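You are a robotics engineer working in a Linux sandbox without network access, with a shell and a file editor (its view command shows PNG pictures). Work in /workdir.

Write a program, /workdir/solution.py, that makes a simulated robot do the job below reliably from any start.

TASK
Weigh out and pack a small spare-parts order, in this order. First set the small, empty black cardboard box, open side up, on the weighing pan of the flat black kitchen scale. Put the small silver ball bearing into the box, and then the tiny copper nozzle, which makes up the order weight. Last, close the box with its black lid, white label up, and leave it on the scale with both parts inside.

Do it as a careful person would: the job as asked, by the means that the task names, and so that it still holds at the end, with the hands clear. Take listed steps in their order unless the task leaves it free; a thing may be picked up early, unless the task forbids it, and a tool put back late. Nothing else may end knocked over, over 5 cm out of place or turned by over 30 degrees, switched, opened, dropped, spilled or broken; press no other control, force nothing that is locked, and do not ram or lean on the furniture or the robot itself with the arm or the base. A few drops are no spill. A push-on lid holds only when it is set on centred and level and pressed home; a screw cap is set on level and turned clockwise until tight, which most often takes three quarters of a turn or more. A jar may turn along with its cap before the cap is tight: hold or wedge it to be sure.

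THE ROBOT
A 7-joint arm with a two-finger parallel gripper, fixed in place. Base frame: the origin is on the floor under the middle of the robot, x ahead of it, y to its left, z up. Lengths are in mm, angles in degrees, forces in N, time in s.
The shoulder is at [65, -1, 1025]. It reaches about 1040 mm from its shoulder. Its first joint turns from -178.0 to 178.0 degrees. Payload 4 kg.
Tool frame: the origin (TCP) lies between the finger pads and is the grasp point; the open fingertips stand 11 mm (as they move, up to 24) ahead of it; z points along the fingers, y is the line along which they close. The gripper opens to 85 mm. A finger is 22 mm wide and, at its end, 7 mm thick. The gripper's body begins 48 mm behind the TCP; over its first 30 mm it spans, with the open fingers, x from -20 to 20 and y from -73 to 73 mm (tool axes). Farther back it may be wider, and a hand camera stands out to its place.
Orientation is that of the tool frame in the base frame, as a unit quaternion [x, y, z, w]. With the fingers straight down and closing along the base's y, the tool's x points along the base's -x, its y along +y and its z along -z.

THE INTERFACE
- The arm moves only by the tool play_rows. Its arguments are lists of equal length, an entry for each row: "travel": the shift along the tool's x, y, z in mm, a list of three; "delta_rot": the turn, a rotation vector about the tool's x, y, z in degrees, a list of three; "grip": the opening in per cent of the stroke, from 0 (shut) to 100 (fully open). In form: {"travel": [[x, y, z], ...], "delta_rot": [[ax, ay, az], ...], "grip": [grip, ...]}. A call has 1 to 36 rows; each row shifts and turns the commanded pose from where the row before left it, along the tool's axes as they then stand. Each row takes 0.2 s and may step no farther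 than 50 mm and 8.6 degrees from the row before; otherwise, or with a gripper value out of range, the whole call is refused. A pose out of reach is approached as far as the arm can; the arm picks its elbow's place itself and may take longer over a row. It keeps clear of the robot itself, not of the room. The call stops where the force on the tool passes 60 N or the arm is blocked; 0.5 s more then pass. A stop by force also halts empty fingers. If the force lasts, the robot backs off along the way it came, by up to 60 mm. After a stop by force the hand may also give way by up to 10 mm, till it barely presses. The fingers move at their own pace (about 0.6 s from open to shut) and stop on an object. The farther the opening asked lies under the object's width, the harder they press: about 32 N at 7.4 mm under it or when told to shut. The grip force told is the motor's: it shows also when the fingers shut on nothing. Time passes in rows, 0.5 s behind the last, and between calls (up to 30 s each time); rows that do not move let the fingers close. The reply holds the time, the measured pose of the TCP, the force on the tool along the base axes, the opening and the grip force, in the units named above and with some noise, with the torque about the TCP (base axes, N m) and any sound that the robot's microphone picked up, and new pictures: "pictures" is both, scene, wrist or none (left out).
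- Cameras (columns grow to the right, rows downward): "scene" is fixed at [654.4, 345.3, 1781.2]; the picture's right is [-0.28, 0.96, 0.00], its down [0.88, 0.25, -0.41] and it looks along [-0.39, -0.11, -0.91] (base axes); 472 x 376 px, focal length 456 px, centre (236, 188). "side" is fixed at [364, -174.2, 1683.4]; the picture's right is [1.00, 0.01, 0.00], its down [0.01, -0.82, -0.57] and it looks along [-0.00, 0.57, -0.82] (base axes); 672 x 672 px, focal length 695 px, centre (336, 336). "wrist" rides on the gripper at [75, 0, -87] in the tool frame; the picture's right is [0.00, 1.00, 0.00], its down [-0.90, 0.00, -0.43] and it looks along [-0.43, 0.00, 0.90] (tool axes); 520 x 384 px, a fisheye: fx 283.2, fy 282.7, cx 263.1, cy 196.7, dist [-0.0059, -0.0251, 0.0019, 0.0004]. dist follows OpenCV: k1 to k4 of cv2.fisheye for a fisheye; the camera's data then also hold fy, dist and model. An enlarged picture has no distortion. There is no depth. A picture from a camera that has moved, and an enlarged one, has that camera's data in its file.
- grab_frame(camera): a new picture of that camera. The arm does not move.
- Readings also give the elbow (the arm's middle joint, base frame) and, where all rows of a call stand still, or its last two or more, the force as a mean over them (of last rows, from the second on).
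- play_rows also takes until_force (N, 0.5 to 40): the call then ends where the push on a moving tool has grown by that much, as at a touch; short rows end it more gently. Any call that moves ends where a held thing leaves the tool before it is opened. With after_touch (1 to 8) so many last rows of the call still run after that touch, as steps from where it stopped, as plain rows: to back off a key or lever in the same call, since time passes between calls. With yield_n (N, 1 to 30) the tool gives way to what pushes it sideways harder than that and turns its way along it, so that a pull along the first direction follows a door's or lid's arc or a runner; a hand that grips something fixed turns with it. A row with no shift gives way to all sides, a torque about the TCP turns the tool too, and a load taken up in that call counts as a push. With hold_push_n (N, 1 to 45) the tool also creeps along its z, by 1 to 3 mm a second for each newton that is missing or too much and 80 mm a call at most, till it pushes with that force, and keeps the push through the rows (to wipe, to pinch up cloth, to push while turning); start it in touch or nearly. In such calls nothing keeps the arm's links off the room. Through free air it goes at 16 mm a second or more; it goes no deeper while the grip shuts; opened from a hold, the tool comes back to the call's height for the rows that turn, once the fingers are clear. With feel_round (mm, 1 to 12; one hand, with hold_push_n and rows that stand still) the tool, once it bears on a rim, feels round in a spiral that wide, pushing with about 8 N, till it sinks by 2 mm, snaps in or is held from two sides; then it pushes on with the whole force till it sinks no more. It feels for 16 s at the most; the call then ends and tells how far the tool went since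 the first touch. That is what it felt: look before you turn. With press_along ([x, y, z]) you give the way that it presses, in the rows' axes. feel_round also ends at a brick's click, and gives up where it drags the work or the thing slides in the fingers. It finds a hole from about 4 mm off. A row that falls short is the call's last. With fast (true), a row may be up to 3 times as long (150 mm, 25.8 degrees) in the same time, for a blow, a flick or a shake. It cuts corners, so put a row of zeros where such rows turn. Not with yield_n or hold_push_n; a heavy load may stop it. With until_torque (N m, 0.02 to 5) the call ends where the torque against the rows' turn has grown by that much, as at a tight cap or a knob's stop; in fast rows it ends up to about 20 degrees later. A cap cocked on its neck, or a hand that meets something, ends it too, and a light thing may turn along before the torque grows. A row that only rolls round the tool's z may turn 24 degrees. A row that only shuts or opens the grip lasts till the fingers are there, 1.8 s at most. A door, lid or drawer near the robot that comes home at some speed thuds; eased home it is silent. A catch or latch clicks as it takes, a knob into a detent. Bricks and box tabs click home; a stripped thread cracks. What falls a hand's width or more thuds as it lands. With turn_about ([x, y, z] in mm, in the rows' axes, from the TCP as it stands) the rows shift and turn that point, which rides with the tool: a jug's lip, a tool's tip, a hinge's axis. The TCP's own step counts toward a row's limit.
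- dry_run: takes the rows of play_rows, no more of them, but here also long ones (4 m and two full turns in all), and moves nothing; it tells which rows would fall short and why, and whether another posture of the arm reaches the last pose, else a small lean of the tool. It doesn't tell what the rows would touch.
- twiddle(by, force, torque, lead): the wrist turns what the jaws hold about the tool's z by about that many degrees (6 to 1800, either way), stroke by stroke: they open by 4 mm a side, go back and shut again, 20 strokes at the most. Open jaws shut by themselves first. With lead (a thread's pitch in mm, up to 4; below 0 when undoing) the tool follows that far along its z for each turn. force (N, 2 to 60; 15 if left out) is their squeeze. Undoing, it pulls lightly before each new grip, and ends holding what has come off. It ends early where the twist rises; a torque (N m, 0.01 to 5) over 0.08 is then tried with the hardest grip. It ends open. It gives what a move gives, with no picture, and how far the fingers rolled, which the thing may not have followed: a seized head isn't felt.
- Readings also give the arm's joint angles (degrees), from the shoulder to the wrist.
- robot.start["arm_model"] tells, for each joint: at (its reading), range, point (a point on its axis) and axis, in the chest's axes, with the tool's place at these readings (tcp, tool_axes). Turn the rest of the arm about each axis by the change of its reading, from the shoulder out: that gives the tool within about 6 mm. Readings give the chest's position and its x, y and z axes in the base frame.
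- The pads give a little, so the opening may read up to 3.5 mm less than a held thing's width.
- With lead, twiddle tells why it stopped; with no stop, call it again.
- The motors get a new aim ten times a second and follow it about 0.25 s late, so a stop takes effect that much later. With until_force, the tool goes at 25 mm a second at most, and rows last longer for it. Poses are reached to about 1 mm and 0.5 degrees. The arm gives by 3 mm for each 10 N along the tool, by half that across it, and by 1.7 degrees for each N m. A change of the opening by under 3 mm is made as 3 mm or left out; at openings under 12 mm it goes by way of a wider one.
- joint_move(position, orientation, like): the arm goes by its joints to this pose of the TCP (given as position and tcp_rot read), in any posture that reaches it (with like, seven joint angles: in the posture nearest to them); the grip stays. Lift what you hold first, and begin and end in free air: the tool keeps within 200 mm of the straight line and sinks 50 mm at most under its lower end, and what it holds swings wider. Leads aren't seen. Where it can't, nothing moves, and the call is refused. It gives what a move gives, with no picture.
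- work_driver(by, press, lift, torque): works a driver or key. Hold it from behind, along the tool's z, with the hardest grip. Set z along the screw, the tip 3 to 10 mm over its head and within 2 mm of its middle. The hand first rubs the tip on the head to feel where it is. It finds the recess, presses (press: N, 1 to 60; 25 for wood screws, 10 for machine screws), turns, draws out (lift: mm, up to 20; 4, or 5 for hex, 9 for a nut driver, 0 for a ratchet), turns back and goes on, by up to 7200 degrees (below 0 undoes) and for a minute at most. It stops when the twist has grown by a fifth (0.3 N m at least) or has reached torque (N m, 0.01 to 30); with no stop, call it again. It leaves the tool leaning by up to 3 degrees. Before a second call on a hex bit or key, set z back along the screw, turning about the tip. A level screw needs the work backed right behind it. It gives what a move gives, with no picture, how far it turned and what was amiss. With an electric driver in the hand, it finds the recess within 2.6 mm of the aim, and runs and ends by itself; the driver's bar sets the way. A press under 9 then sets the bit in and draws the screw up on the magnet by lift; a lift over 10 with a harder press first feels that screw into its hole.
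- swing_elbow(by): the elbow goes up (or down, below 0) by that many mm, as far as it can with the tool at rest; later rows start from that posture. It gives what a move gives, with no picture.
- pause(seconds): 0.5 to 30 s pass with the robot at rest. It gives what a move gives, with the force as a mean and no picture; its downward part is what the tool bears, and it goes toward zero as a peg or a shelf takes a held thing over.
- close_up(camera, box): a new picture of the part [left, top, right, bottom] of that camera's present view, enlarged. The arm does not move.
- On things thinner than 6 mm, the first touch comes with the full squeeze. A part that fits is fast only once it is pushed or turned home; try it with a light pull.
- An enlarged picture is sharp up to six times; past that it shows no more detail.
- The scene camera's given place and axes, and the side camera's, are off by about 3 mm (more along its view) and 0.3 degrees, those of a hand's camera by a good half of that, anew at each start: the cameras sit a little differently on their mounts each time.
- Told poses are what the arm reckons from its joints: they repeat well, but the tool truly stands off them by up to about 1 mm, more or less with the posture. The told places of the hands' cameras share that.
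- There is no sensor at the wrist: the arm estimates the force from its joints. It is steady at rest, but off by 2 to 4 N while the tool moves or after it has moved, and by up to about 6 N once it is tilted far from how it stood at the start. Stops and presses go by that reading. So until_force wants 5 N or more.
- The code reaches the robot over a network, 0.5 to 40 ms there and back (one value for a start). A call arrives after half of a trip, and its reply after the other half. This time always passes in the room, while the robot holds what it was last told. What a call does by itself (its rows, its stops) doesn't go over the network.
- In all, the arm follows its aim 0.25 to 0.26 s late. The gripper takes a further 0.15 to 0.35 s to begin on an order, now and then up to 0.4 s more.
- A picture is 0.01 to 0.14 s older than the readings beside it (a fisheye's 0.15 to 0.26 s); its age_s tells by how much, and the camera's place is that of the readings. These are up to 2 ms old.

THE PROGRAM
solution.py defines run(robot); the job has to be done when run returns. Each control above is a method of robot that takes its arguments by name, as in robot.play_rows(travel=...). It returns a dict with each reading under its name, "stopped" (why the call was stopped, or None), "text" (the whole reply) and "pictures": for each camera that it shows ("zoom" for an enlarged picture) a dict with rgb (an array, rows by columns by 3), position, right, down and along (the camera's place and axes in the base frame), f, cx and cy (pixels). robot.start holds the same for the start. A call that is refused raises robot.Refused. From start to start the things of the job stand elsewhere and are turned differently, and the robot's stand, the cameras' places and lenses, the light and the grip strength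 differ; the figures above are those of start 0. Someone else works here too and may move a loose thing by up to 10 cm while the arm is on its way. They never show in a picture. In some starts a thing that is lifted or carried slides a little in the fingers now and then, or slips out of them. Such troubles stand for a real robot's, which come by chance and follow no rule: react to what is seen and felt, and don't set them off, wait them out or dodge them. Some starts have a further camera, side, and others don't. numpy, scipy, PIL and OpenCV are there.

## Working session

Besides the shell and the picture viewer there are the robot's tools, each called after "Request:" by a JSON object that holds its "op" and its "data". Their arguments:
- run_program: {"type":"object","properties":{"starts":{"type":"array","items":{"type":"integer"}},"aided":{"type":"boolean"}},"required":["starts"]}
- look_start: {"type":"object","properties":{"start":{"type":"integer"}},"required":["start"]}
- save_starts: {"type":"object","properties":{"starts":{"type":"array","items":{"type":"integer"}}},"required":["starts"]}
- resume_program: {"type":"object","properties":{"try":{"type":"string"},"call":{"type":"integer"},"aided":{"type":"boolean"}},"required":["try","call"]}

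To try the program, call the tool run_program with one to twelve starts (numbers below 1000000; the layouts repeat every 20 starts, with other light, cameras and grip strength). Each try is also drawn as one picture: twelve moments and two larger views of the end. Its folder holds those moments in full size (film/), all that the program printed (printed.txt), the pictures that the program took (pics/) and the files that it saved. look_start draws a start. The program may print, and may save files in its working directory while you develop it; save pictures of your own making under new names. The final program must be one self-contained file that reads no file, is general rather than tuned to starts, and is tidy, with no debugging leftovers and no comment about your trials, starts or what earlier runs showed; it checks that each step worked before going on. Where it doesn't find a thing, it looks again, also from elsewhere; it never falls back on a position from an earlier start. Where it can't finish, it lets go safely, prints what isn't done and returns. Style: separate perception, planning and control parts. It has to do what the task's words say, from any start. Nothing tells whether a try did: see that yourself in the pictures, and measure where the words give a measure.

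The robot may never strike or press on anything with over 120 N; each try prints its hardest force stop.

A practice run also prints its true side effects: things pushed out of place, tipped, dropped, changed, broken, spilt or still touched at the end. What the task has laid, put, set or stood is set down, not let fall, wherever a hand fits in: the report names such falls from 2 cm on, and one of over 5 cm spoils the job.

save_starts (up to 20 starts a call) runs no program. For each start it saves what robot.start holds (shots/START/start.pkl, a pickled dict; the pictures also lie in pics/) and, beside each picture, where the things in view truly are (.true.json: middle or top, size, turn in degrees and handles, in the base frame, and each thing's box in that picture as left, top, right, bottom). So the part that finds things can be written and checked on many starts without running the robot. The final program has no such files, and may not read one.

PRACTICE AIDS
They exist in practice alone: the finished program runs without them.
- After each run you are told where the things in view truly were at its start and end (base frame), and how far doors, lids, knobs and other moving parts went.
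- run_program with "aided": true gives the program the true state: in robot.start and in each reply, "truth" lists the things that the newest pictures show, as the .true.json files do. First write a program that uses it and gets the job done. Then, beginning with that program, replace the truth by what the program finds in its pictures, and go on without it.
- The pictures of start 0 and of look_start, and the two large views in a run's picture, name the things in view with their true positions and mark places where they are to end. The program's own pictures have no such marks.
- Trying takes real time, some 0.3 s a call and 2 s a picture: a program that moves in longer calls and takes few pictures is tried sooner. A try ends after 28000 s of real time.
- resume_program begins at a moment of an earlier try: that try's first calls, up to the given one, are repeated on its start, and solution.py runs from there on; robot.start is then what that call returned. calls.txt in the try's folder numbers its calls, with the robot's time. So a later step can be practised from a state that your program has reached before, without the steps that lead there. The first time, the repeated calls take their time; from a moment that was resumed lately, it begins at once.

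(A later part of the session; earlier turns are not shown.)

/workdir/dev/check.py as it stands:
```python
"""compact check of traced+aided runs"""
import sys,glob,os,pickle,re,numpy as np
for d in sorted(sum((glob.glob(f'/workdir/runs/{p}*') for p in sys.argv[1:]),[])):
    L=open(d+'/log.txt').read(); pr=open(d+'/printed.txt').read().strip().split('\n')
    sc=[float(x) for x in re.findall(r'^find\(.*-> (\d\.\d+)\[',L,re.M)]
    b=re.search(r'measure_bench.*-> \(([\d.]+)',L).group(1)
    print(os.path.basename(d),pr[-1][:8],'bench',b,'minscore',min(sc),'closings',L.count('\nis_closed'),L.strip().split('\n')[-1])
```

Request:
{"op": "run_program", "data": {"starts": [300,301,302,303,304,305,306,307,308,309,310,311], "aided": true}}

```text
start 300: the program ran to its end; ended at 170 s after 137 calls; force stops 0; side effects: none; picture: runs/023_start300/film.png
truly, at the start (base frame, mm): nozzle box middle [331.0, 342.0, 887.0], turned -33.0 degrees; kitchen scale pan top [409.0, 508.0, 898.0], turned -45.0 degrees; ball bearing middle [581.0, 101.0, 883.0], turned -64.0 degrees; copper nozzle middle [605.0, 152.0, 886.0], turned -85.0 degrees; nozzle box lid middle [536.0, 200.0, 886.0], turned 132.0 degrees; kitchen scale tare button middle [374.0, 395.0, 899.0], slid to -0.0 (shut 0.0, open 2.0); kitchen scale middle [396.0, 495.0, 889.0], turned -45.0 degrees
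truly, at the end (base frame, mm): nozzle box middle [405.0, 510.0, 905.0], turned 45.0 degrees; kitchen scale pan top [409.0, 508.0, 898.0], turned -45.0 degrees; ball bearing middle [405.0, 506.0, 903.0], turned 55.0 degrees; copper nozzle middle [413.0, 522.0, 906.0], turned -57.0 degrees; nozzle box lid middle [405.0, 510.0, 908.0], turned -134.0 degrees; kitchen scale middle [396.0, 495.0, 889.0], turned -45.0 degrees; kitchen scale tare button middle [374.0, 395.0, 899.0], slid to -0.0 (shut 0.0, open 2.0); frame corner screw middle [317.0, 702.0, 902.0], turned to 0.0 degrees (shut 0.0, open 1440.0); frame corner middle [354.0, 708.0, 889.0], turned -45.0 degrees; steel parts dish middle [686.0, 495.0, 901.0], turned -45.0 degrees; orange test cube middle [664.0, 644.0, 890.0], turned 5.0 degrees; white test cube middle [705.0, 621.0, 890.0], turned -20.0 degrees; blue test cube middle [724.0, 580.0, 890.0], turned -45.0 degrees; glass wash jar middle [226.0, 820.0, 925.0], turned -45.0 degrees; filament dryer dial middle [476.0, 873.0, 923.0], turned to 0.0 degrees (shut 0.0, open 180.0); spares case latch middle [768.0, 301.0, 965.0], slid to 0.0 (shut 0.0, open 26.0)
truly, parts that move: kitchen scale tare button slides from 0 (shut) to 2 (open) mm: -0 at the start, -0 to -0 on the way, -0 at the end; spares case latch slides from 0 (shut) to 26 (open) mm: 0 at the start, 0 to 0 on the way, 0 at the end; spares case lid turns from 0 (shut) to 96 (open) degrees: -0 at the start, -0 to -0 on the way, -0 at the end; frame corner screw turns from 0 (shut) to 1440 (open) degrees: 0 at the start, 0 to 0 on the way, 0 at the end; filament dryer dial turns from 0 (shut) to 180 (open) degrees: 0 at the start, 0 to 0 on the way, 0 at the end
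Trying again: the box has moved.
Done: the box stands closed on the scale with the bearing and the nozzle in it.

start 301: the program ran to its end; ended at 141 s after 125 calls; force stops 0; side effects: none; picture: runs/023_start301/film.png
truly, at the start (base frame, mm): nozzle box middle [477.0, 169.0, 887.0], turned -19.0 degrees; kitchen scale pan top [444.0, 472.0, 898.0], turned -45.0 degrees; ball bearing middle [622.0, 144.0, 883.0], turned -8.0 degrees; copper nozzle middle [550.0, 231.0, 886.0], turned -136.0 degrees; nozzle box lid middle [369.0, 276.0, 886.0], turned 32.0 degrees; kitchen scale tare button middle [409.0, 360.0, 899.0], slid to -0.0 (shut 0.0, open 2.0); kitchen scale middle [431.0, 460.0, 889.0], turned -45.0 degrees
truly, at the end (base frame, mm): nozzle box middle [440.0, 474.0, 905.0], turned 46.0 degrees; kitchen scale pan top [444.0, 472.0, 898.0], turned -45.0 degrees; ball bearing middle [442.0, 468.0, 903.0], turned 111.0 degrees; copper nozzle middle [449.0, 486.0, 906.0], turned -117.0 degrees; nozzle box lid middle [441.0, 475.0, 908.0], turned 46.0 degrees; kitchen scale middle [431.0, 460.0, 889.0], turned -45.0 degrees; kitchen scale tare button middle [409.0, 360.0, 899.0], slid to -0.0 (shut 0.0, open 2.0); frame corner screw middle [352.0, 666.0, 902.0], turned to 0.0 degrees (shut 0.0, open 1440.0); frame corner middle [390.0, 673.0, 889.0], turned -45.0 degrees; steel parts dish middle [721.0, 460.0, 901.0], turned -45.0 degrees; orange test cube middle [700.0, 608.0, 890.0], turned 5.0 degrees; white test cube middle [741.0, 585.0, 890.0], turned -20.0 degrees; blue test cube middle [759.0, 544.0, 890.0], turned -45.0 degrees; glass wash jar middle [262.0, 785.0, 925.0], turned -45.0 degrees; filament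 dryer dial middle [512.0, 837.0, 923.0], turned to 0.0 degrees (shut 0.0, open 180.0); spares case latch middle [803.0, 266.0, 965.0], slid to 0.0 (shut 0.0, open 26.0)
truly, parts that move: kitchen scale tare button slides from 0 (shut) to 2 (open) mm: -0 at the start, -0 to -0 on the way, -0 at the end; spares case latch slides from 0 (shut) to 26 (open) mm: 0 at the start, 0 to 0 on the way, 0 at the end; spares case lid turns from 0 (shut) to 96 (open) degrees: -0 at the start, -0 to -0 on the way, -0 at the end; frame corner screw turns from 0 (shut) to 1440 (open) degrees: 0 at the start, 0 to 0 on the way, 0 at the end; filament dryer dial turns from 0 (shut) to 180 (open) degrees: 0 at the start, 0 to 0 on the way, 0 at the end
Done: the box stands closed on the scale with the bearing and the nozzle in it.

start 302: the program ran to its end; ended at 159 s after 140 calls; force stops 0; side effects: none; picture: runs/023_start302/film.png
truly, at the start (base frame, mm): nozzle box middle [543.0, 84.0, 887.0], turned -39.0 degrees; kitchen scale pan top [409.0, 437.0, 898.0], turned -45.0 degrees; ball bearing middle [604.0, 322.0, 883.0], turned 165.0 degrees; copper nozzle middle [245.0, 334.0, 886.0], turned -156.0 degrees; nozzle box lid middle [409.0, 164.0, 886.0], turned 74.0 degrees; kitchen scale tare button middle [374.0, 325.0, 899.0], slid to -0.0 (shut 0.0, open 2.0)
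truly, at the end (base frame, mm): nozzle box middle [407.0, 440.0, 905.0], turned 46.0 degrees; kitchen scale pan top [409.0, 437.0, 898.0], turned -45.0 degrees; ball bearing middle [409.0, 434.0, 903.0], turned -72.0 degrees; nozzle box lid middle [407.0, 440.0, 908.0], turned 46.0 degrees; kitchen scale middle [396.0, 424.0, 889.0], turned -45.0 degrees; kitchen scale tare button middle [374.0, 325.0, 899.0], slid to -0.0 (shut 0.0, open 2.0); frame corner screw middle [317.0, 631.0, 902.0], turned to 0.0 degrees (shut 0.0, open 1440.0); frame corner middle [354.0, 637.0, 889.0], turned -45.0 degrees; steel parts dish middle [686.0, 425.0, 901.0], turned -45.0 degrees; orange test cube middle [664.0, 573.0, 890.0], turned 5.0 degrees; white test cube middle [705.0, 550.0, 890.0], turned -20.0 degrees; blue test cube middle [724.0, 509.0, 890.0], turned -45.0 degrees; glass wash jar middle [226.0, 750.0, 925.0], turned -45.0 degrees; filament dryer dial middle [476.0, 802.0, 923.0], turned to 0.0 degrees (shut 0.0, open 180.0); spares case latch middle [768.0, 231.0, 965.0], slid to 0.0 (shut 0.0, open 26.0); filament dryer cord middle [649.0, 707.0, 891.0]
truly, parts that move: kitchen scale tare button slides from 0 (shut) to 2 (open) mm: -0 at the start, -0 to -0 on the way, -0 at the end; spares case latch slides from 0 (shut) to 26 (open) mm: 0 at the start, 0 to 0 on the way, 0 at the end; spares case lid turns from 0 (shut) to 96 (open) degrees: -0 at the start, -0 to -0 on the way, -0 at the end; frame corner screw turns from 0 (shut) to 1440 (open) degrees: 0 at the start, 0 to 0 on the way, 0 at the end; filament dryer dial turns from 0 (shut) to 180 (open) degrees: 0 at the start, 0 to 0 on the way, 0 at the end
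Trying again: the nozzle has moved.
Done: the box stands closed on the scale with the bearing and the nozzle in it.

start 303: the program ran to its end; ended at 160 s after 134 calls; force stops 0; side effects: none; picture: runs/023_start303/film.png
truly, at the start (base frame, mm): nozzle box middle [486.0, 372.0, 887.0], turned 155.0 degrees; kitchen scale pan top [444.0, 543.0, 898.0], turned -45.0 degrees; ball bearing middle [515.0, 310.0, 883.0], turned -47.0 degrees; copper nozzle middle [558.0, 501.0, 886.0], turned -29.0 degrees; nozzle box lid middle [616.0, 256.0, 886.0], turned 81.0 degrees; kitchen scale tare button middle [409.0, 431.0, 899.0], slid to -0.0 (shut 0.0, open 2.0); kitchen scale middle [431.0, 531.0, 889.0], turned -45.0 degrees
truly, at the end (base frame, mm): nozzle box middle [444.0, 546.0, 905.0], turned -135.0 degrees; kitchen scale pan top [444.0, 543.0, 898.0], turned -45.0 degrees; ball bearing middle [446.0, 539.0, 903.0], turned 55.0 degrees; copper nozzle middle [450.0, 555.0, 906.0], turned -76.0 degrees; nozzle box lid middle [444.0, 546.0, 908.0], turned 45.0 degrees; kitchen scale middle [431.0, 531.0, 889.0], turned -45.0 degrees; kitchen scale tare button middle [409.0, 431.0, 899.0], slid to -0.0 (shut 0.0, open 2.0); frame corner screw middle [352.0, 737.0, 902.0], turned to 0.0 degrees (shut 0.0, open 1440.0); frame corner middle [389.0, 744.0, 889.0], turned -45.0 degrees; steel parts dish middle [721.0, 531.0, 901.0], turned -45.0 degrees; orange test cube middle [700.0, 679.0, 890.0], turned 5.0 degrees; white test cube middle [741.0, 656.0, 890.0], turned -20.0 degrees; blue test cube middle [759.0, 615.0, 890.0], turned -45.0 degrees; glass wash jar middle [261.0, 856.0, 925.0], turned -45.0 degrees; filament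 dryer dial middle [512.0, 908.0, 923.0], turned to 0.0 degrees (shut 0.0, open 180.0); spares case latch middle [803.0, 337.0, 965.0], slid to 0.0 (shut 0.0, open 26.0)
truly, parts that move: kitchen scale tare button slides from 0 (shut) to 2 (open) mm: -0 at the start, -0 to -0 on the way, -0 at the end; spares case latch slides from 0 (shut) to 26 (open) mm: 0 at the start, 0 to 0 on the way, 0 at the end; spares case lid turns from 0 (shut) to 96 (open) degrees: -0 at the start, -0 to -0 on the way, -0 at the end; frame corner screw turns from 0 (shut) to 1440 (open) degrees: 0 at the start, 0 to 0 on the way, 0 at the end; filament dryer dial turns from 0 (shut) to 180 (open) degrees: 0 at the start, 0 to 0 on the way, 0 at the end
Trying again: the bearing has moved.
Done: the box stands closed on the scale with the bearing and the nozzle in it.

start 304: the program ran to its end; ended at 162 s after 141 calls; force stops 0; side effects: none; picture: runs/023_start304/film.png
truly, at the start (base frame, mm): nozzle box middle [641.0, 82.0, 887.0], turned 173.0 degrees; kitchen scale pan top [444.0, 473.0, 898.0], turned -45.0 degrees; ball bearing middle [525.0, 359.0, 883.0], turned 149.0 degrees; copper nozzle middle [438.0, 284.0, 886.0], turned 18.0 degrees; nozzle box lid middle [620.0, 352.0, 886.0], turned -37.0 degrees; kitchen scale tare button middle [409.0, 360.0, 899.0], slid to -0.0 (shut 0.0, open 2.0)
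truly, at the end (base frame, mm): nozzle box middle [443.0, 473.0, 905.0], turned -135.0 degrees; kitchen scale pan top [444.0, 473.0, 898.0], turned -45.0 degrees; ball bearing middle [444.0, 468.0, 903.0], turned -122.0 degrees; copper nozzle middle [452.0, 484.0, 906.0], turned 44.0 degrees; nozzle box lid middle [443.0, 474.0, 908.0], turned 45.0 degrees; kitchen scale middle [431.0, 460.0, 889.0], turned -45.0 degrees; kitchen scale tare button middle [409.0, 360.0, 899.0], slid to -0.0 (shut 0.0, open 2.0); frame corner screw middle [352.0, 666.0, 902.0], turned to 0.0 degrees (shut 0.0, open 1440.0); frame corner middle [390.0, 673.0, 889.0], turned -45.0 degrees; steel parts dish middle [721.0, 460.0, 901.0], turned -45.0 degrees; orange test cube middle [700.0, 608.0, 890.0], turned 5.0 degrees; white test cube middle [741.0, 586.0, 890.0], turned -20.0 degrees; blue test cube middle [759.0, 545.0, 890.0], turned -45.0 degrees; glass wash jar middle [261.0, 785.0, 925.0], turned -45.0 degrees; filament dryer dial middle [512.0, 837.0, 923.0], turned to 0.0 degrees (shut 0.0, open 180.0); spares case latch middle [803.0, 266.0, 965.0], slid to 0.0 (shut 0.0, open 26.0)
truly, parts that move: kitchen scale tare button slides from 0 (shut) to 2 (open) mm: -0 at the start, -0 to -0 on the way, -0 at the end; spares case latch slides from 0 (shut) to 26 (open) mm: 0 at the start, 0 to 0 on the way, 0 at the end; spares case lid turns from 0 (shut) to 96 (open) degrees: -0 at the start, -0 to -0 on the way, -0 at the end; frame corner screw turns from 0 (shut) to 1440 (open) degrees: 0 at the start, 0 to 0 on the way, 0 at the end; filament dryer dial turns from 0 (shut) to 180 (open) degrees: 0 at the start, 0 to 0 on the way, 0 at the end
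Trying again: the thing slipped out of the fingers.
Done: the box stands closed on the scale with the bearing and the nozzle in it.

start 305: the program ran to its end; ended at 161 s after 140 calls; force stops 0; side effects: none; picture: runs/023_start305/film.png
truly, at the start (base frame, mm): nozzle box middle [570.0, 445.0, 887.0], turned 61.0 degrees; kitchen scale pan top [409.0, 508.0, 898.0], turned -45.0 degrees; ball bearing middle [404.0, 312.0, 883.0], turned -51.0 degrees; copper nozzle middle [556.0, 147.0, 886.0], turned -97.0 degrees; nozzle box lid middle [477.0, 202.0, 886.0], turned 71.0 degrees; kitchen scale tare button middle [374.0, 395.0, 899.0], slid to -0.0 (shut 0.0, open 2.0); spares case latch middle [768.0, 301.0, 965.0], slid to 0.0 (shut 0.0, open 26.0); kitchen scale middle [396.0, 495.0, 889.0], turned -45.0 degrees
truly, at the end (base frame, mm): nozzle box middle [409.0, 511.0, 905.0], turned 45.0 degrees; kitchen scale pan top [409.0, 508.0, 898.0], turned -45.0 degrees; ball bearing middle [412.0, 505.0, 903.0], turned 62.0 degrees; copper nozzle middle [419.0, 521.0, 906.0], turned -75.0 degrees; nozzle box lid middle [410.0, 511.0, 908.0], turned 45.0 degrees; kitchen scale middle [396.0, 495.0, 889.0], turned -45.0 degrees; kitchen scale tare button middle [374.0, 395.0, 899.0], slid to -0.0 (shut 0.0, open 2.0); frame corner screw middle [317.0, 702.0, 902.0], turned to 0.0 degrees (shut 0.0, open 1440.0); frame corner middle [354.0, 708.0, 889.0], turned -45.0 degrees; steel parts dish middle [686.0, 495.0, 901.0], turned -45.0 degrees; orange test cube middle [664.0, 644.0, 890.0], turned 5.0 degrees; white test cube middle [705.0, 621.0, 890.0], turned -20.0 degrees; blue test cube middle [724.0, 580.0, 890.0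], turned -45.0 degrees; glass wash jar middle [226.0, 820.0, 925.0], turned -45.0 degrees; spares case latch middle [768.0, 301.0, 965.0], slid to 0.0 (shut 0.0, open 26.0); filament dryer dial middle [476.0, 873.0, 923.0], turned to 0.0 degrees (shut 0.0, open 180.0)
truly, parts that move: kitchen scale tare button slides from 0 (shut) to 2 (open) mm: -0 at the start, -0 to -0 on the way, -0 at the end; spares case latch slides from 0 (shut) to 26 (open) mm: 0 at the start, 0 to 0 on the way, 0 at the end; spares case lid turns from 0 (shut) to 96 (open) degrees: -0 at the start, -0 to -0 on the way, -0 at the end; frame corner screw turns from 0 (shut) to 1440 (open) degrees: 0 at the start, 0 to 0 on the way, 0 at the end; filament dryer dial turns from 0 (shut) to 180 (open) degrees: 0 at the start, 0 to 0 on the way, 0 at the end
Trying again: the bearing has moved.
Done: the box stands closed on the scale with the bearing and the nozzle in it.

start 306: the program ran to its end; ended at 153 s after 130 calls; force stops 0; side effects: none; picture: runs/023_start306/film.png
truly, at the start (base frame, mm): nozzle box middle [554.0, 210.0, 887.0], turned 22.0 degrees; kitchen scale pan top [409.0, 508.0, 898.0], turned -45.0 degrees; ball bearing middle [761.0, 121.0, 883.0], turned 15.0 degrees; copper nozzle middle [636.0, 207.0, 886.0], turned 133.0 degrees; nozzle box lid middle [433.0, 359.0, 886.0], turned 41.0 degrees; kitchen scale tare button middle [374.0, 395.0, 899.0], slid to -0.0 (shut 0.0, open 2.0)
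truly, at the end (base frame, mm): nozzle box middle [408.0, 510.0, 905.0], turned 45.0 degrees; kitchen scale pan top [409.0, 508.0, 898.0], turned -45.0 degrees; ball bearing middle [409.0, 504.0, 903.0], turned 136.0 degrees; copper nozzle middle [416.0, 520.0, 906.0], turned 159.0 degrees; nozzle box lid middle [407.0, 510.0, 908.0], turned 45.0 degrees; kitchen scale middle [396.0, 495.0, 889.0], turned -45.0 degrees; kitchen scale tare button middle [374.0, 395.0, 899.0], slid to -0.0 (shut 0.0, open 2.0); frame corner screw middle [317.0, 702.0, 902.0], turned to 0.0 degrees (shut 0.0, open 1440.0); frame corner middle [354.0, 708.0, 889.0], turned -45.0 degrees; steel parts dish middle [686.0, 495.0, 901.0], turned -45.0 degrees; orange test cube middle [664.0, 644.0, 890.0], turned 5.0 degrees; white test cube middle [705.0, 621.0, 890.0], turned -20.0 degrees; blue test cube middle [724.0, 580.0, 890.0], turned -45.0 degrees; glass wash jar middle [226.0, 820.0, 925.0], turned -45.0 degrees; spares case latch middle [768.0, 301.0, 965.0], slid to 0.0 (shut 0.0, open 26.0); filament dryer dial middle [476.0, 873.0, 923.0], turned to 0.0 degrees (shut 0.0, open 180.0)
truly, parts that move: kitchen scale tare button slides from 0 (shut) to 2 (open) mm: -0 at the start, -0 to -0 on the way, -0 at the end; spares case latch slides from 0 (shut) to 26 (open) mm: 0 at the start, 0 to 0 on the way, 0 at the end; spares case lid turns from 0 (shut) to 96 (open) degrees: -0 at the start, -0 to -0 on the way, -0 at the end; frame corner screw turns from 0 (shut) to 1440 (open) degrees: 0 at the start, 0 to 0 on the way, 0 at the end; filament dryer dial turns from 0 (shut) to 180 (open) degrees: 0 at the start, 0 to 0 on the way, 0 at the end; printer door turns from 0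 (shut) to 100 (open) degrees: 57.1 at the start, 57.1 to 57.1 on the way, 57.1 at the end; printer menu dial turns from 0 (shut) to 240 (open) degrees: 0 at the start, 0 to 0 on the way, 0 at the end
Done: the box stands closed on the scale with the bearing and the nozzle in it.

start 307: the program ran to its end; ended at 171 s after 148 calls; force stops 0; side effects: none; picture: runs/023_start307/film.png
truly, at the start (base frame, mm): nozzle box middle [610.0, 458.0, 887.0], turned 167.0 degrees; kitchen scale pan top [444.0, 543.0, 898.0], turned -45.0 degrees; ball bearing middle [684.0, 169.0, 883.0], turned -69.0 degrees; copper nozzle middle [624.0, 335.0, 886.0], turned 78.0 degrees; nozzle box lid middle [402.0, 313.0, 886.0], turned 7.0 degrees; kitchen scale tare button middle [409.0, 431.0, 899.0], slid to -0.0 (shut 0.0, open 2.0)
truly, at the end (base frame, mm): nozzle box middle [442.0, 546.0, 905.0], turned -135.0 degrees; kitchen scale pan top [444.0, 543.0, 898.0], turned -45.0 degrees; ball bearing middle [443.0, 541.0, 903.0], turned 53.0 degrees; copper nozzle middle [453.0, 559.0, 906.0], turned 106.0 degrees; nozzle box lid middle [442.0, 546.0, 908.0], turned 46.0 degrees; kitchen scale middle [431.0, 531.0, 889.0], turned -45.0 degrees; kitchen scale tare button middle [409.0, 431.0, 899.0], slid to -0.0 (shut 0.0, open 2.0); frame corner screw middle [352.0, 737.0, 902.0], turned to 0.0 degrees (shut 0.0, open 1440.0); frame corner middle [389.0, 744.0, 889.0], turned -45.0 degrees; steel parts dish middle [721.0, 531.0, 901.0], turned -45.0 degrees; orange test cube middle [700.0, 679.0, 890.0], turned 5.0 degrees; white test cube middle [741.0, 656.0, 890.0], turned -20.0 degrees; blue test cube middle [759.0, 615.0, 890.0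], turned -45.0 degrees; glass wash jar middle [261.0, 856.0, 925.0], turned -45.0 degrees; filament dryer dial middle [512.0, 908.0, 923.0], turned to 0.0 degrees (shut 0.0, open 180.0); spares case latch middle [803.0, 337.0, 965.0], slid to 0.0 (shut 0.0, open 26.0)
truly, parts that move: kitchen scale tare button slides from 0 (shut) to 2 (open) mm: -0 at the start, -0 to -0 on the way, -0 at the end; spares case latch slides from 0 (shut) to 26 (open) mm: 0 at the start, 0 to 0 on the way, 0 at the end; spares case lid turns from 0 (shut) to 96 (open) degrees: -0 at the start, -0 to -0 on the way, -0 at the end; frame corner screw turns from 0 (shut) to 1440 (open) degrees: 0 at the start, 0 to 0 on the way, 0 at the end; filament dryer dial turns from 0 (shut) to 180 (open) degrees: 0 at the start, 0 to 0 on the way, 0 at the end
Trying again: the thing slipped out of the fingers.
Done: the box stands closed on the scale with the bearing and the nozzle in it.

start 308: the program ran to its end; ended at 167 s after 145 calls; force stops 0; side effects: none; picture: runs/023_start308/film.png
truly, at the start (base frame, mm): nozzle box middle [497.0, 91.0, 887.0], turned -137.0 degrees; kitchen scale pan top [373.0, 472.0, 898.0], turned -45.0 degrees; ball bearing middle [542.0, 253.0, 883.0], turned 99.0 degrees; copper nozzle middle [569.0, 160.0, 886.0], turned 166.0 degrees; nozzle box lid middle [709.0, 127.0, 886.0], turned 150.0 degrees; kitchen scale tare button middle [339.0, 360.0, 899.0], slid to -0.0 (shut 0.0, open 2.0); kitchen scale middle [361.0, 460.0, 889.0], turned -45.0 degrees; spares case latch middle [733.0, 266.0, 965.0], slid to 0.0 (shut 0.0, open 26.0); steel parts dish middle [651.0, 460.0, 901.0], turned -45.0 degrees
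truly, at the end (base frame, mm): nozzle box middle [375.0, 475.0, 905.0], turned -135.0 degrees; kitchen scale pan top [373.0, 472.0, 898.0], turned -45.0 degrees; ball bearing middle [377.0, 470.0, 903.0], turned -157.0 degrees; copper nozzle middle [384.0, 487.0, 906.0], turned -165.0 degrees; nozzle box lid middle [375.0, 476.0, 908.0], turned -135.0 degrees; kitchen scale middle [361.0, 460.0, 889.0], turned -45.0 degrees; kitchen scale tare button middle [339.0, 360.0, 899.0], slid to -0.0 (shut 0.0, open 2.0); frame corner screw middle [281.0, 666.0, 902.0], turned to 0.0 degrees (shut 0.0, open 1440.0); frame corner middle [319.0, 673.0, 889.0], turned -45.0 degrees; steel parts dish middle [651.0, 460.0, 901.0], turned -45.0 degrees; orange test cube middle [629.0, 608.0, 890.0], turned 5.0 degrees; white test cube middle [670.0, 585.0, 890.0], turned -20.0 degrees; blue test cube middle [689.0, 544.0, 890.0], turned -45.0 degrees; glass wash jar middle [191.0, 785.0, 925.0], turned -45.0 degrees; filament dryer dial middle [441.0, 837.0, 923.0], turned to 0.0 degrees (shut 0.0, open 180.0); spares case latch middle [733.0, 266.0, 965.0], slid to 0.0 (shut 0.0, open 26.0)
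truly, parts that move: kitchen scale tare button slides from 0 (shut) to 2 (open) mm: -0 at the start, -0 to -0 on the way, -0 at the end; spares case latch slides from 0 (shut) to 26 (open) mm: 0 at the start, 0 to 0 on the way, 0 at the end; spares case lid turns from 0 (shut) to 96 (open) degrees: -0 at the start, -0 to -0 on the way, -0 at the end; frame corner screw turns from 0 (shut) to 1440 (open) degrees: 0 at the start, 0 to 0 on the way, 0 at the end; filament dryer dial turns from 0 (shut) to 180 (open) degrees: 0 at the start, 0 to 0 on the way, 0 at the end
Trying again: the nozzle has moved.
Done: the box stands closed on the scale with the bearing and the nozzle in it.

start 309: the program ran to its end; ended at 192 s after 166 calls; force stops 0; side effects: none; picture: runs/023_start309/film.png
truly, at the start (base frame, mm): nozzle box middle [579.0, 364.0, 887.0], turned -157.0 degrees; kitchen scale pan top [444.0, 473.0, 898.0], turned -45.0 degrees; ball bearing middle [702.0, 59.0, 883.0], turned -5.0 degrees; copper nozzle middle [430.0, 269.0, 886.0], turned -13.0 degrees; nozzle box lid middle [631.0, 82.0, 886.0], turned -124.0 degrees; kitchen scale tare button middle [409.0, 360.0, 899.0], slid to -0.0 (shut 0.0, open 2.0)
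truly, at the end (base frame, mm): nozzle box middle [446.0, 475.0, 905.0], turned -135.0 degrees; kitchen scale pan top [444.0, 473.0, 898.0], turned -45.0 degrees; ball bearing middle [446.0, 470.0, 903.0], turned -130.0 degrees; copper nozzle middle [454.0, 485.0, 906.0], turned -13.0 degrees; nozzle box lid middle [446.0, 475.0, 908.0], turned -135.0 degrees; kitchen scale middle [431.0, 460.0, 889.0], turned -45.0 degrees; kitchen scale tare button middle [409.0, 360.0, 899.0], slid to -0.0 (shut 0.0, open 2.0); frame corner screw middle [352.0, 666.0, 902.0], turned to 0.0 degrees (shut 0.0, open 1440.0); frame corner middle [390.0, 673.0, 889.0], turned -45.0 degrees; steel parts dish middle [721.0, 460.0, 901.0], turned -45.0 degrees; orange test cube middle [700.0, 608.0, 890.0], turned 5.0 degrees; white test cube middle [741.0, 586.0, 890.0], turned -20.0 degrees; blue test cube middle [759.0, 545.0, 890.0], turned -45.0 degrees; glass wash jar middle [261.0, 785.0, 925.0], turned -45.0 degrees; filament dryer dial middle [512.0, 837.0, 923.0], turned to 0.0 degrees (shut 0.0, open 180.0); spares case latch middle [803.0, 266.0, 965.0], slid to 0.0 (shut 0.0, open 26.0)
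truly, parts that move: kitchen scale tare button slides from 0 (shut) to 2 (open) mm: -0 at the start, -0 to -0 on the way, -0 at the end; spares case latch slides from 0 (shut) to 26 (open) mm: 0 at the start, 0 to 0 on the way, 0 at the end; spares case lid turns from 0 (shut) to 96 (open) degrees: -0 at the start, -0 to -0 on the way, -0 at the end; frame corner screw turns from 0 (shut) to 1440 (open) degrees: 0 at the start, 0 to 0 on the way, 0 at the end; filament dryer dial turns from 0 (shut) to 180 (open) degrees: 0 at the start, 0 to 0 on the way, 0 at the end
Trying again: the box has moved.
Trying again: the box has moved.
Trying again: the thing slipped out of the fingers.
Done: the box stands closed on the scale with the bearing and the nozzle in it.

start 310: the program ran to its end; ended at 173 s after 145 calls; force stops 0; side effects: none; picture: runs/023_start310/film.png
truly, at the start (base frame, mm): nozzle box middle [424.0, 234.0, 887.0], turned 158.0 degrees; kitchen scale pan top [409.0, 508.0, 898.0], turned -45.0 degrees; ball bearing middle [574.0, 137.0, 883.0], turned 143.0 degrees; copper nozzle middle [578.0, 279.0, 886.0], turned -49.0 degrees; nozzle box lid middle [346.0, 332.0, 886.0], turned 144.0 degrees; kitchen scale tare button middle [374.0, 395.0, 899.0], slid to -0.0 (shut 0.0, open 2.0)
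truly, at the end (base frame, mm): nozzle box middle [408.0, 513.0, 905.0], turned -135.0 degrees; kitchen scale pan top [409.0, 508.0, 898.0], turned -45.0 degrees; ball bearing middle [408.0, 508.0, 903.0], turned -96.0 degrees; copper nozzle middle [416.0, 523.0, 906.0], turned -18.0 degrees; nozzle box lid middle [409.0, 513.0, 908.0], turned -135.0 degrees; kitchen scale middle [396.0, 495.0, 889.0], turned -45.0 degrees; kitchen scale tare button middle [374.0, 395.0, 899.0], slid to -0.0 (shut 0.0, open 2.0); frame corner screw middle [317.0, 702.0, 902.0], turned to 0.0 degrees (shut 0.0, open 1440.0); frame corner middle [354.0, 708.0, 889.0], turned -45.0 degrees; steel parts dish middle [686.0, 495.0, 901.0], turned -45.0 degrees; orange test cube middle [664.0, 644.0, 890.0], turned 5.0 degrees; white test cube middle [705.0, 621.0, 890.0], turned -20.0 degrees; blue test cube middle [724.0, 580.0, 890.0], turned -45.0 degrees; glass wash jar middle [226.0, 820.0, 925.0], turned -45.0 degrees; filament dryer dial middle [476.0, 873.0, 923.0], turned to 0.0 degrees (shut 0.0, open 180.0); spares case latch middle [768.0, 301.0, 965.0], slid to 0.0 (shut 0.0, open 26.0)
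truly, parts that move: kitchen scale tare button slides from 0 (shut) to 2 (open) mm: -0 at the start, -0 to -0 on the way, -0 at the end; spares case latch slides from 0 (shut) to 26 (open) mm: 0 at the start, 0 to 0 on the way, 0 at the end; spares case lid turns from 0 (shut) to 96 (open) degrees: -0 at the start, -0 to -0 on the way, -0 at the end; frame corner screw turns from 0 (shut) to 1440 (open) degrees: 0 at the start, 0 to 0 on the way, 0 at the end; filament dryer dial turns from 0 (shut) to 180 (open) degrees: 0 at the start, 0 to 0 on the way, 0 at the end
Trying again: the thing slipped out of the fingers.
Done: the box stands closed on the scale with the bearing and the nozzle in it.

start 311: the program ran to its end; ended at 148 s after 124 calls; force stops 0; side effects: none; picture: runs/023_start311/film.png
truly, at the start (base frame, mm): nozzle box middle [586.0, 282.0, 887.0], turned -180.0 degrees; kitchen scale pan top [408.0, 579.0, 898.0], turned -45.0 degrees; ball bearing middle [647.0, 316.0, 883.0], turned 146.0 degrees; copper nozzle middle [239.0, 475.0, 886.0], turned -58.0 degrees; nozzle box lid middle [635.0, 211.0, 886.0], turned -151.0 degrees; kitchen scale tare button middle [374.0, 466.0, 899.0], slid to -0.0 (shut 0.0, open 2.0); kitchen scale middle [396.0, 566.0, 889.0], turned -45.0 degrees
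truly, at the end (base frame, mm): nozzle box middle [406.0, 582.0, 905.0], turned -135.0 degrees; kitchen scale pan top [408.0, 579.0, 898.0], turned -45.0 degrees; ball bearing middle [408.0, 578.0, 903.0], turned -108.0 degrees; copper nozzle middle [415.0, 593.0, 906.0], turned -77.0 degrees; nozzle box lid middle [407.0, 582.0, 908.0], turned -135.0 degrees; kitchen scale middle [396.0, 566.0, 889.0], turned -45.0 degrees; kitchen scale tare button middle [374.0, 466.0, 899.0], slid to -0.0 (shut 0.0, open 2.0); frame corner screw middle [316.0, 772.0, 902.0], turned to 0.0 degrees (shut 0.0, open 1440.0); frame corner middle [354.0, 779.0, 889.0], turned -45.0 degrees; steel parts dish middle [686.0, 566.0, 901.0], turned -45.0 degrees; orange test cube middle [664.0, 714.0, 890.0], turned 5.0 degrees; white test cube middle [705.0, 692.0, 890.0], turned -20.0 degrees; blue test cube middle [724.0, 651.0, 890.0], turned -45.0 degrees; glass wash jar middle [226.0, 891.0, 925.0], turned -45.0 degrees; filament dryer dial middle [476.0, 943.0, 923.0], turned to 0.0 degrees (shut 0.0, open 180.0); spares case latch middle [768.0, 372.0, 965.0], slid to 0.0 (shut 0.0, open 26.0)
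truly, parts that move: kitchen scale tare button slides from 0 (shut) to 2 (open) mm: -0 at the start, -0 to -0 on the way, -0 at the end; spares case latch slides from 0 (shut) to 26 (open) mm: 0 at the start, 0 to 0 on the way, 0 at the end; spares case lid turns from 0 (shut) to 96 (open) degrees: -0 at the start, -0 to -0 on the way, -0 at the end; frame corner screw turns from 0 (shut) to 1440 (open) degrees: 0 at the start, 0 to 0 on the way, 0 at the end; filament dryer dial turns from 0 (shut) to 180 (open) degrees: 0 at the start, 0 to 0 on the way, 0 at the end; printer door turns from 0 (shut) to 100 (open) degrees: 57.1 at the start, 57.1 to 57.1 on the way, 57.1 at the end
Done: the box stands closed on the scale with the bearing and the nozzle in it.
```

```bash
cd /workdir && python3 dev/check.py 023 | cut -c1-220; grep -E "^(contents|is_closed|locate\()" runs/023_start302/log.txt | cut -c1-260; echo; grep -E "Setback|raise|^(locate\(|recheck|confirm|contents|pick)" runs/023_start309/log.txt | cut -c1-230 | head -40
```

```text
023_start300 Done: th bench 877.83 minscore 0.79 closings 2 PEAK_MB 224 CPU 23
023_start301 Done: th bench 876.69 minscore 0.92 closings 2 PEAK_MB 205 CPU 18
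023_start302 Done: th bench 876.49 minscore 0.89 closings 2 PEAK_MB 212 CPU 20
023_start303 Done: th bench 877.24 minscore 0.81 closings 2 PEAK_MB 214 CPU 20
023_start304 Done: th bench 878.14 minscore 0.87 closings 2 PEAK_MB 224 CPU 23
023_start305 Done: th bench 876.26 minscore 0.88 closings 2 PEAK_MB 213 CPU 19
023_start306 Done: th bench 876.86 minscore 0.91 closings 2 PEAK_MB 207 CPU 18
023_start307 Done: th bench 882.21 minscore 0.88 closings 2 PEAK_MB 207 CPU 20
023_start308 Done: th bench 878.49 minscore 0.85 closings 2 PEAK_MB 210 CPU 19
023_start309 Done: th bench 872.84 minscore 0.88 closings 2 PEAK_MB 226 CPU 27
023_start310 Done: th bench 876.19 minscore 0.86 closings 2 PEAK_MB 224 CPU 24
023_start311 Done: th bench 876.89 minscore 0.89 closings 2 PEAK_MB 205 CPU 18
locate( box) -> ([543.1 83.2 880.5 y140.8 t0.0],V7) 1.7s TRUE [543.0, 84.0, 887.0] y-39.0 t0 foot880.0
locate( box) -> ([542.5 82.7 879.8 y140.8 t0.0],V9) 0.5s TRUE [543.0, 84.0, 887.0] y-39.0 t0 foot880.0
locate( box) -> ([408.2 435.9 897.2 y45.1 t0.0],V14) 0.7s TRUE [408.0, 437.0, 905.0] y45.0 t0 foot898.0
contents( V16) -> {} 0.0s
locate( bearing) -> ([604.6 320.8 880.1 y0.0 t0.1],V17) 1.6s TRUE [604.0, 322.0, 883.0] y165.0 t0 foot880.0
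contents( V21) -> {} 0.0s
locate( box) -> ([407.9 435.4 896.9 y45.4 t0.0],V23) 0.7s TRUE [407.0, 436.0, 905.0] y45.0 t0 foot898.0
contents( V25) -> {bearing[409.7 429.4 898.9 y45.4 t0.0]} 0.0s
locate( nozzle) -> ([244.9 333.5 879.3 y125.6 t0.0],V26) 0.3s TRUE [245.0, 334.0, 886.0] y-156.0 t0 foot880.0
locate( box) -> ([407.9 435.0 897.0 y45.3 t0.0],V31) 0.6s TRUE [407.0, 436.0, 905.0] y45.0 t0 foot898.0
contents( V33) -> {bearing[410.4 429.0 899.0 y45.3 t0.0]} 0.0s
locate( nozzle) -> ([284.8 270.0 879.3 y61.3 t0.0],V35) 0.1s TRUE [284.0, 271.0, 886.0] y-153.0 t0 foot880.0
contents( V40) -> {bearing[409.9 429.0 899.2 y45.4 t0.0]} 0.0s
locate( box) -> ([407.8 435.1 896.7 y45.3 t0.0],V42) 0.6s TRUE [407.0, 436.0, 905.0] y45.0 t0 foot898.0
contents( V44) -> {bearing[410.3 429.1 898.7 y45.3 t0.0],nozzle[417.7 446.8 898.7 y-109.3 t0.0]} 0.0s
locate( lid) -> ([408.3 162.6 879.4 y74.1 t0.2],V45) 3.6s TRUE [409.0, 164.0, 886.0] y74.0 t0 foot880.0
contents( V49) -> {bearing[409.6 429.4 899.3 y45.5 t0.0],nozzle[417.1 447.3 899.3 y97.8 t0.0]} 0.0s
is_closed([407.8 440.1 901.1 y45.7 t0.1] [407.4 435.7 897.3 y45.5 t0.0]) -> True 0.0s
is_closed([407.3 439.2 901.2 y45.7 t0.2] [407.4 435.7 897.3 y45.5 t0.0]) -> True 0.0s

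locate( box) -> ([579.7 363.8 879.6 y23.1 t0.0],V7) 1.8s TRUE [579.0, 364.0, 887.0] y-157.0 t0 foot880.0
locate( box) -> ([580.4 363.1 871.3 y23.1 t0.0],V9) 0.5s TRUE [579.0, 364.0, 887.0] y-157.0 t0 foot880.0
confirm( box V11 [580.4 363.1 871.3 y23.1 t0.0]) -> None 0.5s TRUE [512.0, 303.0, 887.0] y-159.0 t0 foot880.0
pick( box ([445.6 470.7 902.8 y45.0 t0.0],[445.6 470.7 902.8 y-135.0 t0.0])) RAISED Setback the box has moved TRUE [512.0, 303.0, 887.0] y-159.0 t0 foot880.0
locate( box) -> ([513.0 302.3 879.4 y21.4 t0.0],V13) 4.8s TRUE [512.0, 303.0, 887.0] y-159.0 t0 foot880.0
locate( box) -> ([511.9 302.7 871.9 y21.4 t0.0],V15) 0.6s TRUE [512.0, 303.0, 887.0] y-159.0 t0 foot880.0
confirm( box V17 [511.9 302.7 871.9 y21.4 t0.0]) -> [515.8 304.5 873.4 y21.4 t0.0] 0.4s TRUE [512.0, 303.0, 887.0] y-159.0 t0 foot880.0
confirm( box V18 [515.8 304.5 873.4 y21.4 t0.0]) -> [508.8 301.8 875.6 y21.3 t0.0] 0.4s TRUE [512.0, 303.0, 887.0] y-159.0 t0 foot880.0
pick( box ([445.6 470.7 902.8 y45.0 t0.0],[445.6 470.7 902.8 y-135.0 t0.0])) RAISED Setback the box has moved TRUE [512.0, 303.0, 887.0] y-159.0 t0 foot880.0
locate( box) -> ([512.8 302.3 880.1 y21.2 t0.0],V19) 0.5s TRUE [512.0, 303.0, 887.0] y-159.0 t0 foot880.0
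locate( box) -> ([512.7 302.0 879.5 y21.2 t0.0],V21) 0.5s TRUE [512.0, 303.0, 887.0] y-159.0 t0 foot880.0
confirm( box V23 [512.7 302.0 879.5 y21.2 t0.0]) -> [512.5 302.2 879.0 y21.4 t0.0] 0.2s TRUE [512.0, 303.0, 887.0] y-159.0 t0 foot880.0
confirm( box V24 [512.5 302.2 879.0 y21.4 t0.0]) -> [512.2 302.2 878.6 y21.3 t0.0] 0.1s TRUE [512.0, 303.0, 887.0] y-159.0 t0 foot880.0
pick( box ([445.6 470.7 902.8 y45.0 t0.0],[445.6 470.7 902.8 y-135.0 t0.0])) -> None 1.0s TRUE [512.0, 302.0, 888.0] y-159.0 t0 foot880.0
locate( box) -> ([447.0 470.6 896.5 y45.0 t0.0],V26) 1.0s TRUE [446.0, 471.0, 905.0] y-135.0 t0 foot898.0
contents( V28) -> {} 0.0s
locate( bearing) -> ([702.3 58.1 880.0 y0.0 t0.1],V29) 1.7s TRUE [702.0, 59.0, 883.0] y-5.0 t0 foot880.0
confirm( bearing V31 [702.3 58.1 880.0 y0.0 t0.0]) -> [702.1 57.5 878.8 y0.0 t0.4] 0.0s TRUE [702.0, 59.0, 883.0] y-5.0 t0 foot880.0
confirm( bearing V32 [702.1 57.5 878.8 y0.0 t0.0]) -> [701.9 58.2 879.9 y-0.0 t0.2] 0.0s TRUE [702.0, 59.0, 883.0] y-5.0 t0 foot880.0
pick( bearing) -> None 2.0s TRUE [702.0, 59.0, 884.0] y-5.0 t0 foot880.0
bring_to_box( plan) RAISED Setback the thing slipped out of the fingers TRUE [446.0, 471.0, 905.0] y-135.0 t0 foot898.0
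locate( box) -> ([446.9 470.8 896.6 y45.0 t0.0],V33) 0.7s TRUE [446.0, 471.0, 905.0] y-135.0 t0 foot898.0
contents( V35) -> {} 0.0s
locate( bearing) -> ([498.9 425.3 897.6 y-0.0 t0.3],V36) 0.1s TRUE [498.0, 426.0, 901.0] y138.0 t0 foot898.0
confirm( bearing V38 [498.9 425.3 897.6 y0.0 t0.0]) -> [497.7 425.2 895.8 y0.0 t0.4] 0.0s TRUE [498.0, 426.0, 901.0] y138.0 t0 foot898.0
confirm( bearing V39 [497.7 425.2 895.8 y0.0 t0.0]) -> [498.3 425.3 897.1 y0.0 t0.3] 0.0s TRUE [498.0, 426.0, 901.0] y138.0 t0 foot898.0
pick( bearing) -> None 0.3s TRUE [498.0, 426.0, 902.0] y139.0 t0 foot898.0
confirm( box V40 [446.9 470.8 896.6 y45.0 t0.0] 30) -> [446.4 471.0 896.4 y45.0 t0.0] 0.1s TRUE [446.0, 471.0, 905.0] y-135.0 t0 foot898.0
contents( V40) -> {} 0.0s
locate( box) -> ([446.8 470.6 896.3 y45.0 t0.0],V42) 0.6s TRUE [446.0, 471.0, 905.0] y-135.0 t0 foot898.0
contents( V44) -> {bearing[447.5 465.6 898.3 y45.0 t0.0]} 0.0s
locate( nozzle) -> ([430.5 268.2 879.1 y-162.9 t0.0],V45) 0.3s TRUE [430.0, 269.0, 886.0] y-13.0 t0 foot880.0
confirm( nozzle V48 [430.5 268.2 879.1 y-162.9 t0.0]) -> [430.2 267.3 879.1 y-162.9 t0.0] 0.0s TRUE [430.0, 269.0, 886.0] y-13.0 t0 foot880.0
confirm( nozzle V49 [430.2 267.3 879.1 y-162.9 t0.0]) -> [430.4 268.7 879.1 y-162.9 t0.0] 0.0s TRUE [430.0, 269.0, 886.0] y-13.0 t0 foot880.0
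pick( nozzle) -> None 0.6s TRUE [428.0, 268.0, 888.0] y-31.0 t2 foot882.0
confirm( box V50 [446.8 470.6 896.3 y45.0 t0.0] 30) -> [446.5 470.7 896.7 y44.9 t0.0] 0.1s TRUE [446.0, 471.0, 905.0] y-135.0 t0 foot898.0
contents( V50) -> {bearing[447.5 465.4 898.7 y44.9 t0.0]} 0.0s
locate( box) -> ([446.7 470.7 896.4 y44.9 t0.0],V52) 0.6s TRUE [446.0, 471.0, 905.0] y-135.0 t0 foot898.0
contents( V54) -> {bearing[447.8 465.4 898.4 y44.9 t0.0],nozzle[455.5 480.8 898.4 y-95.7 t0.0]} 0.0s
locate( lid) -> ([631.0 81.1 878.9 y-124.2 t0.2],V55) 3.2s TRUE [631.0, 82.0, 886.0] y-124.0 t0 foot880.0
```

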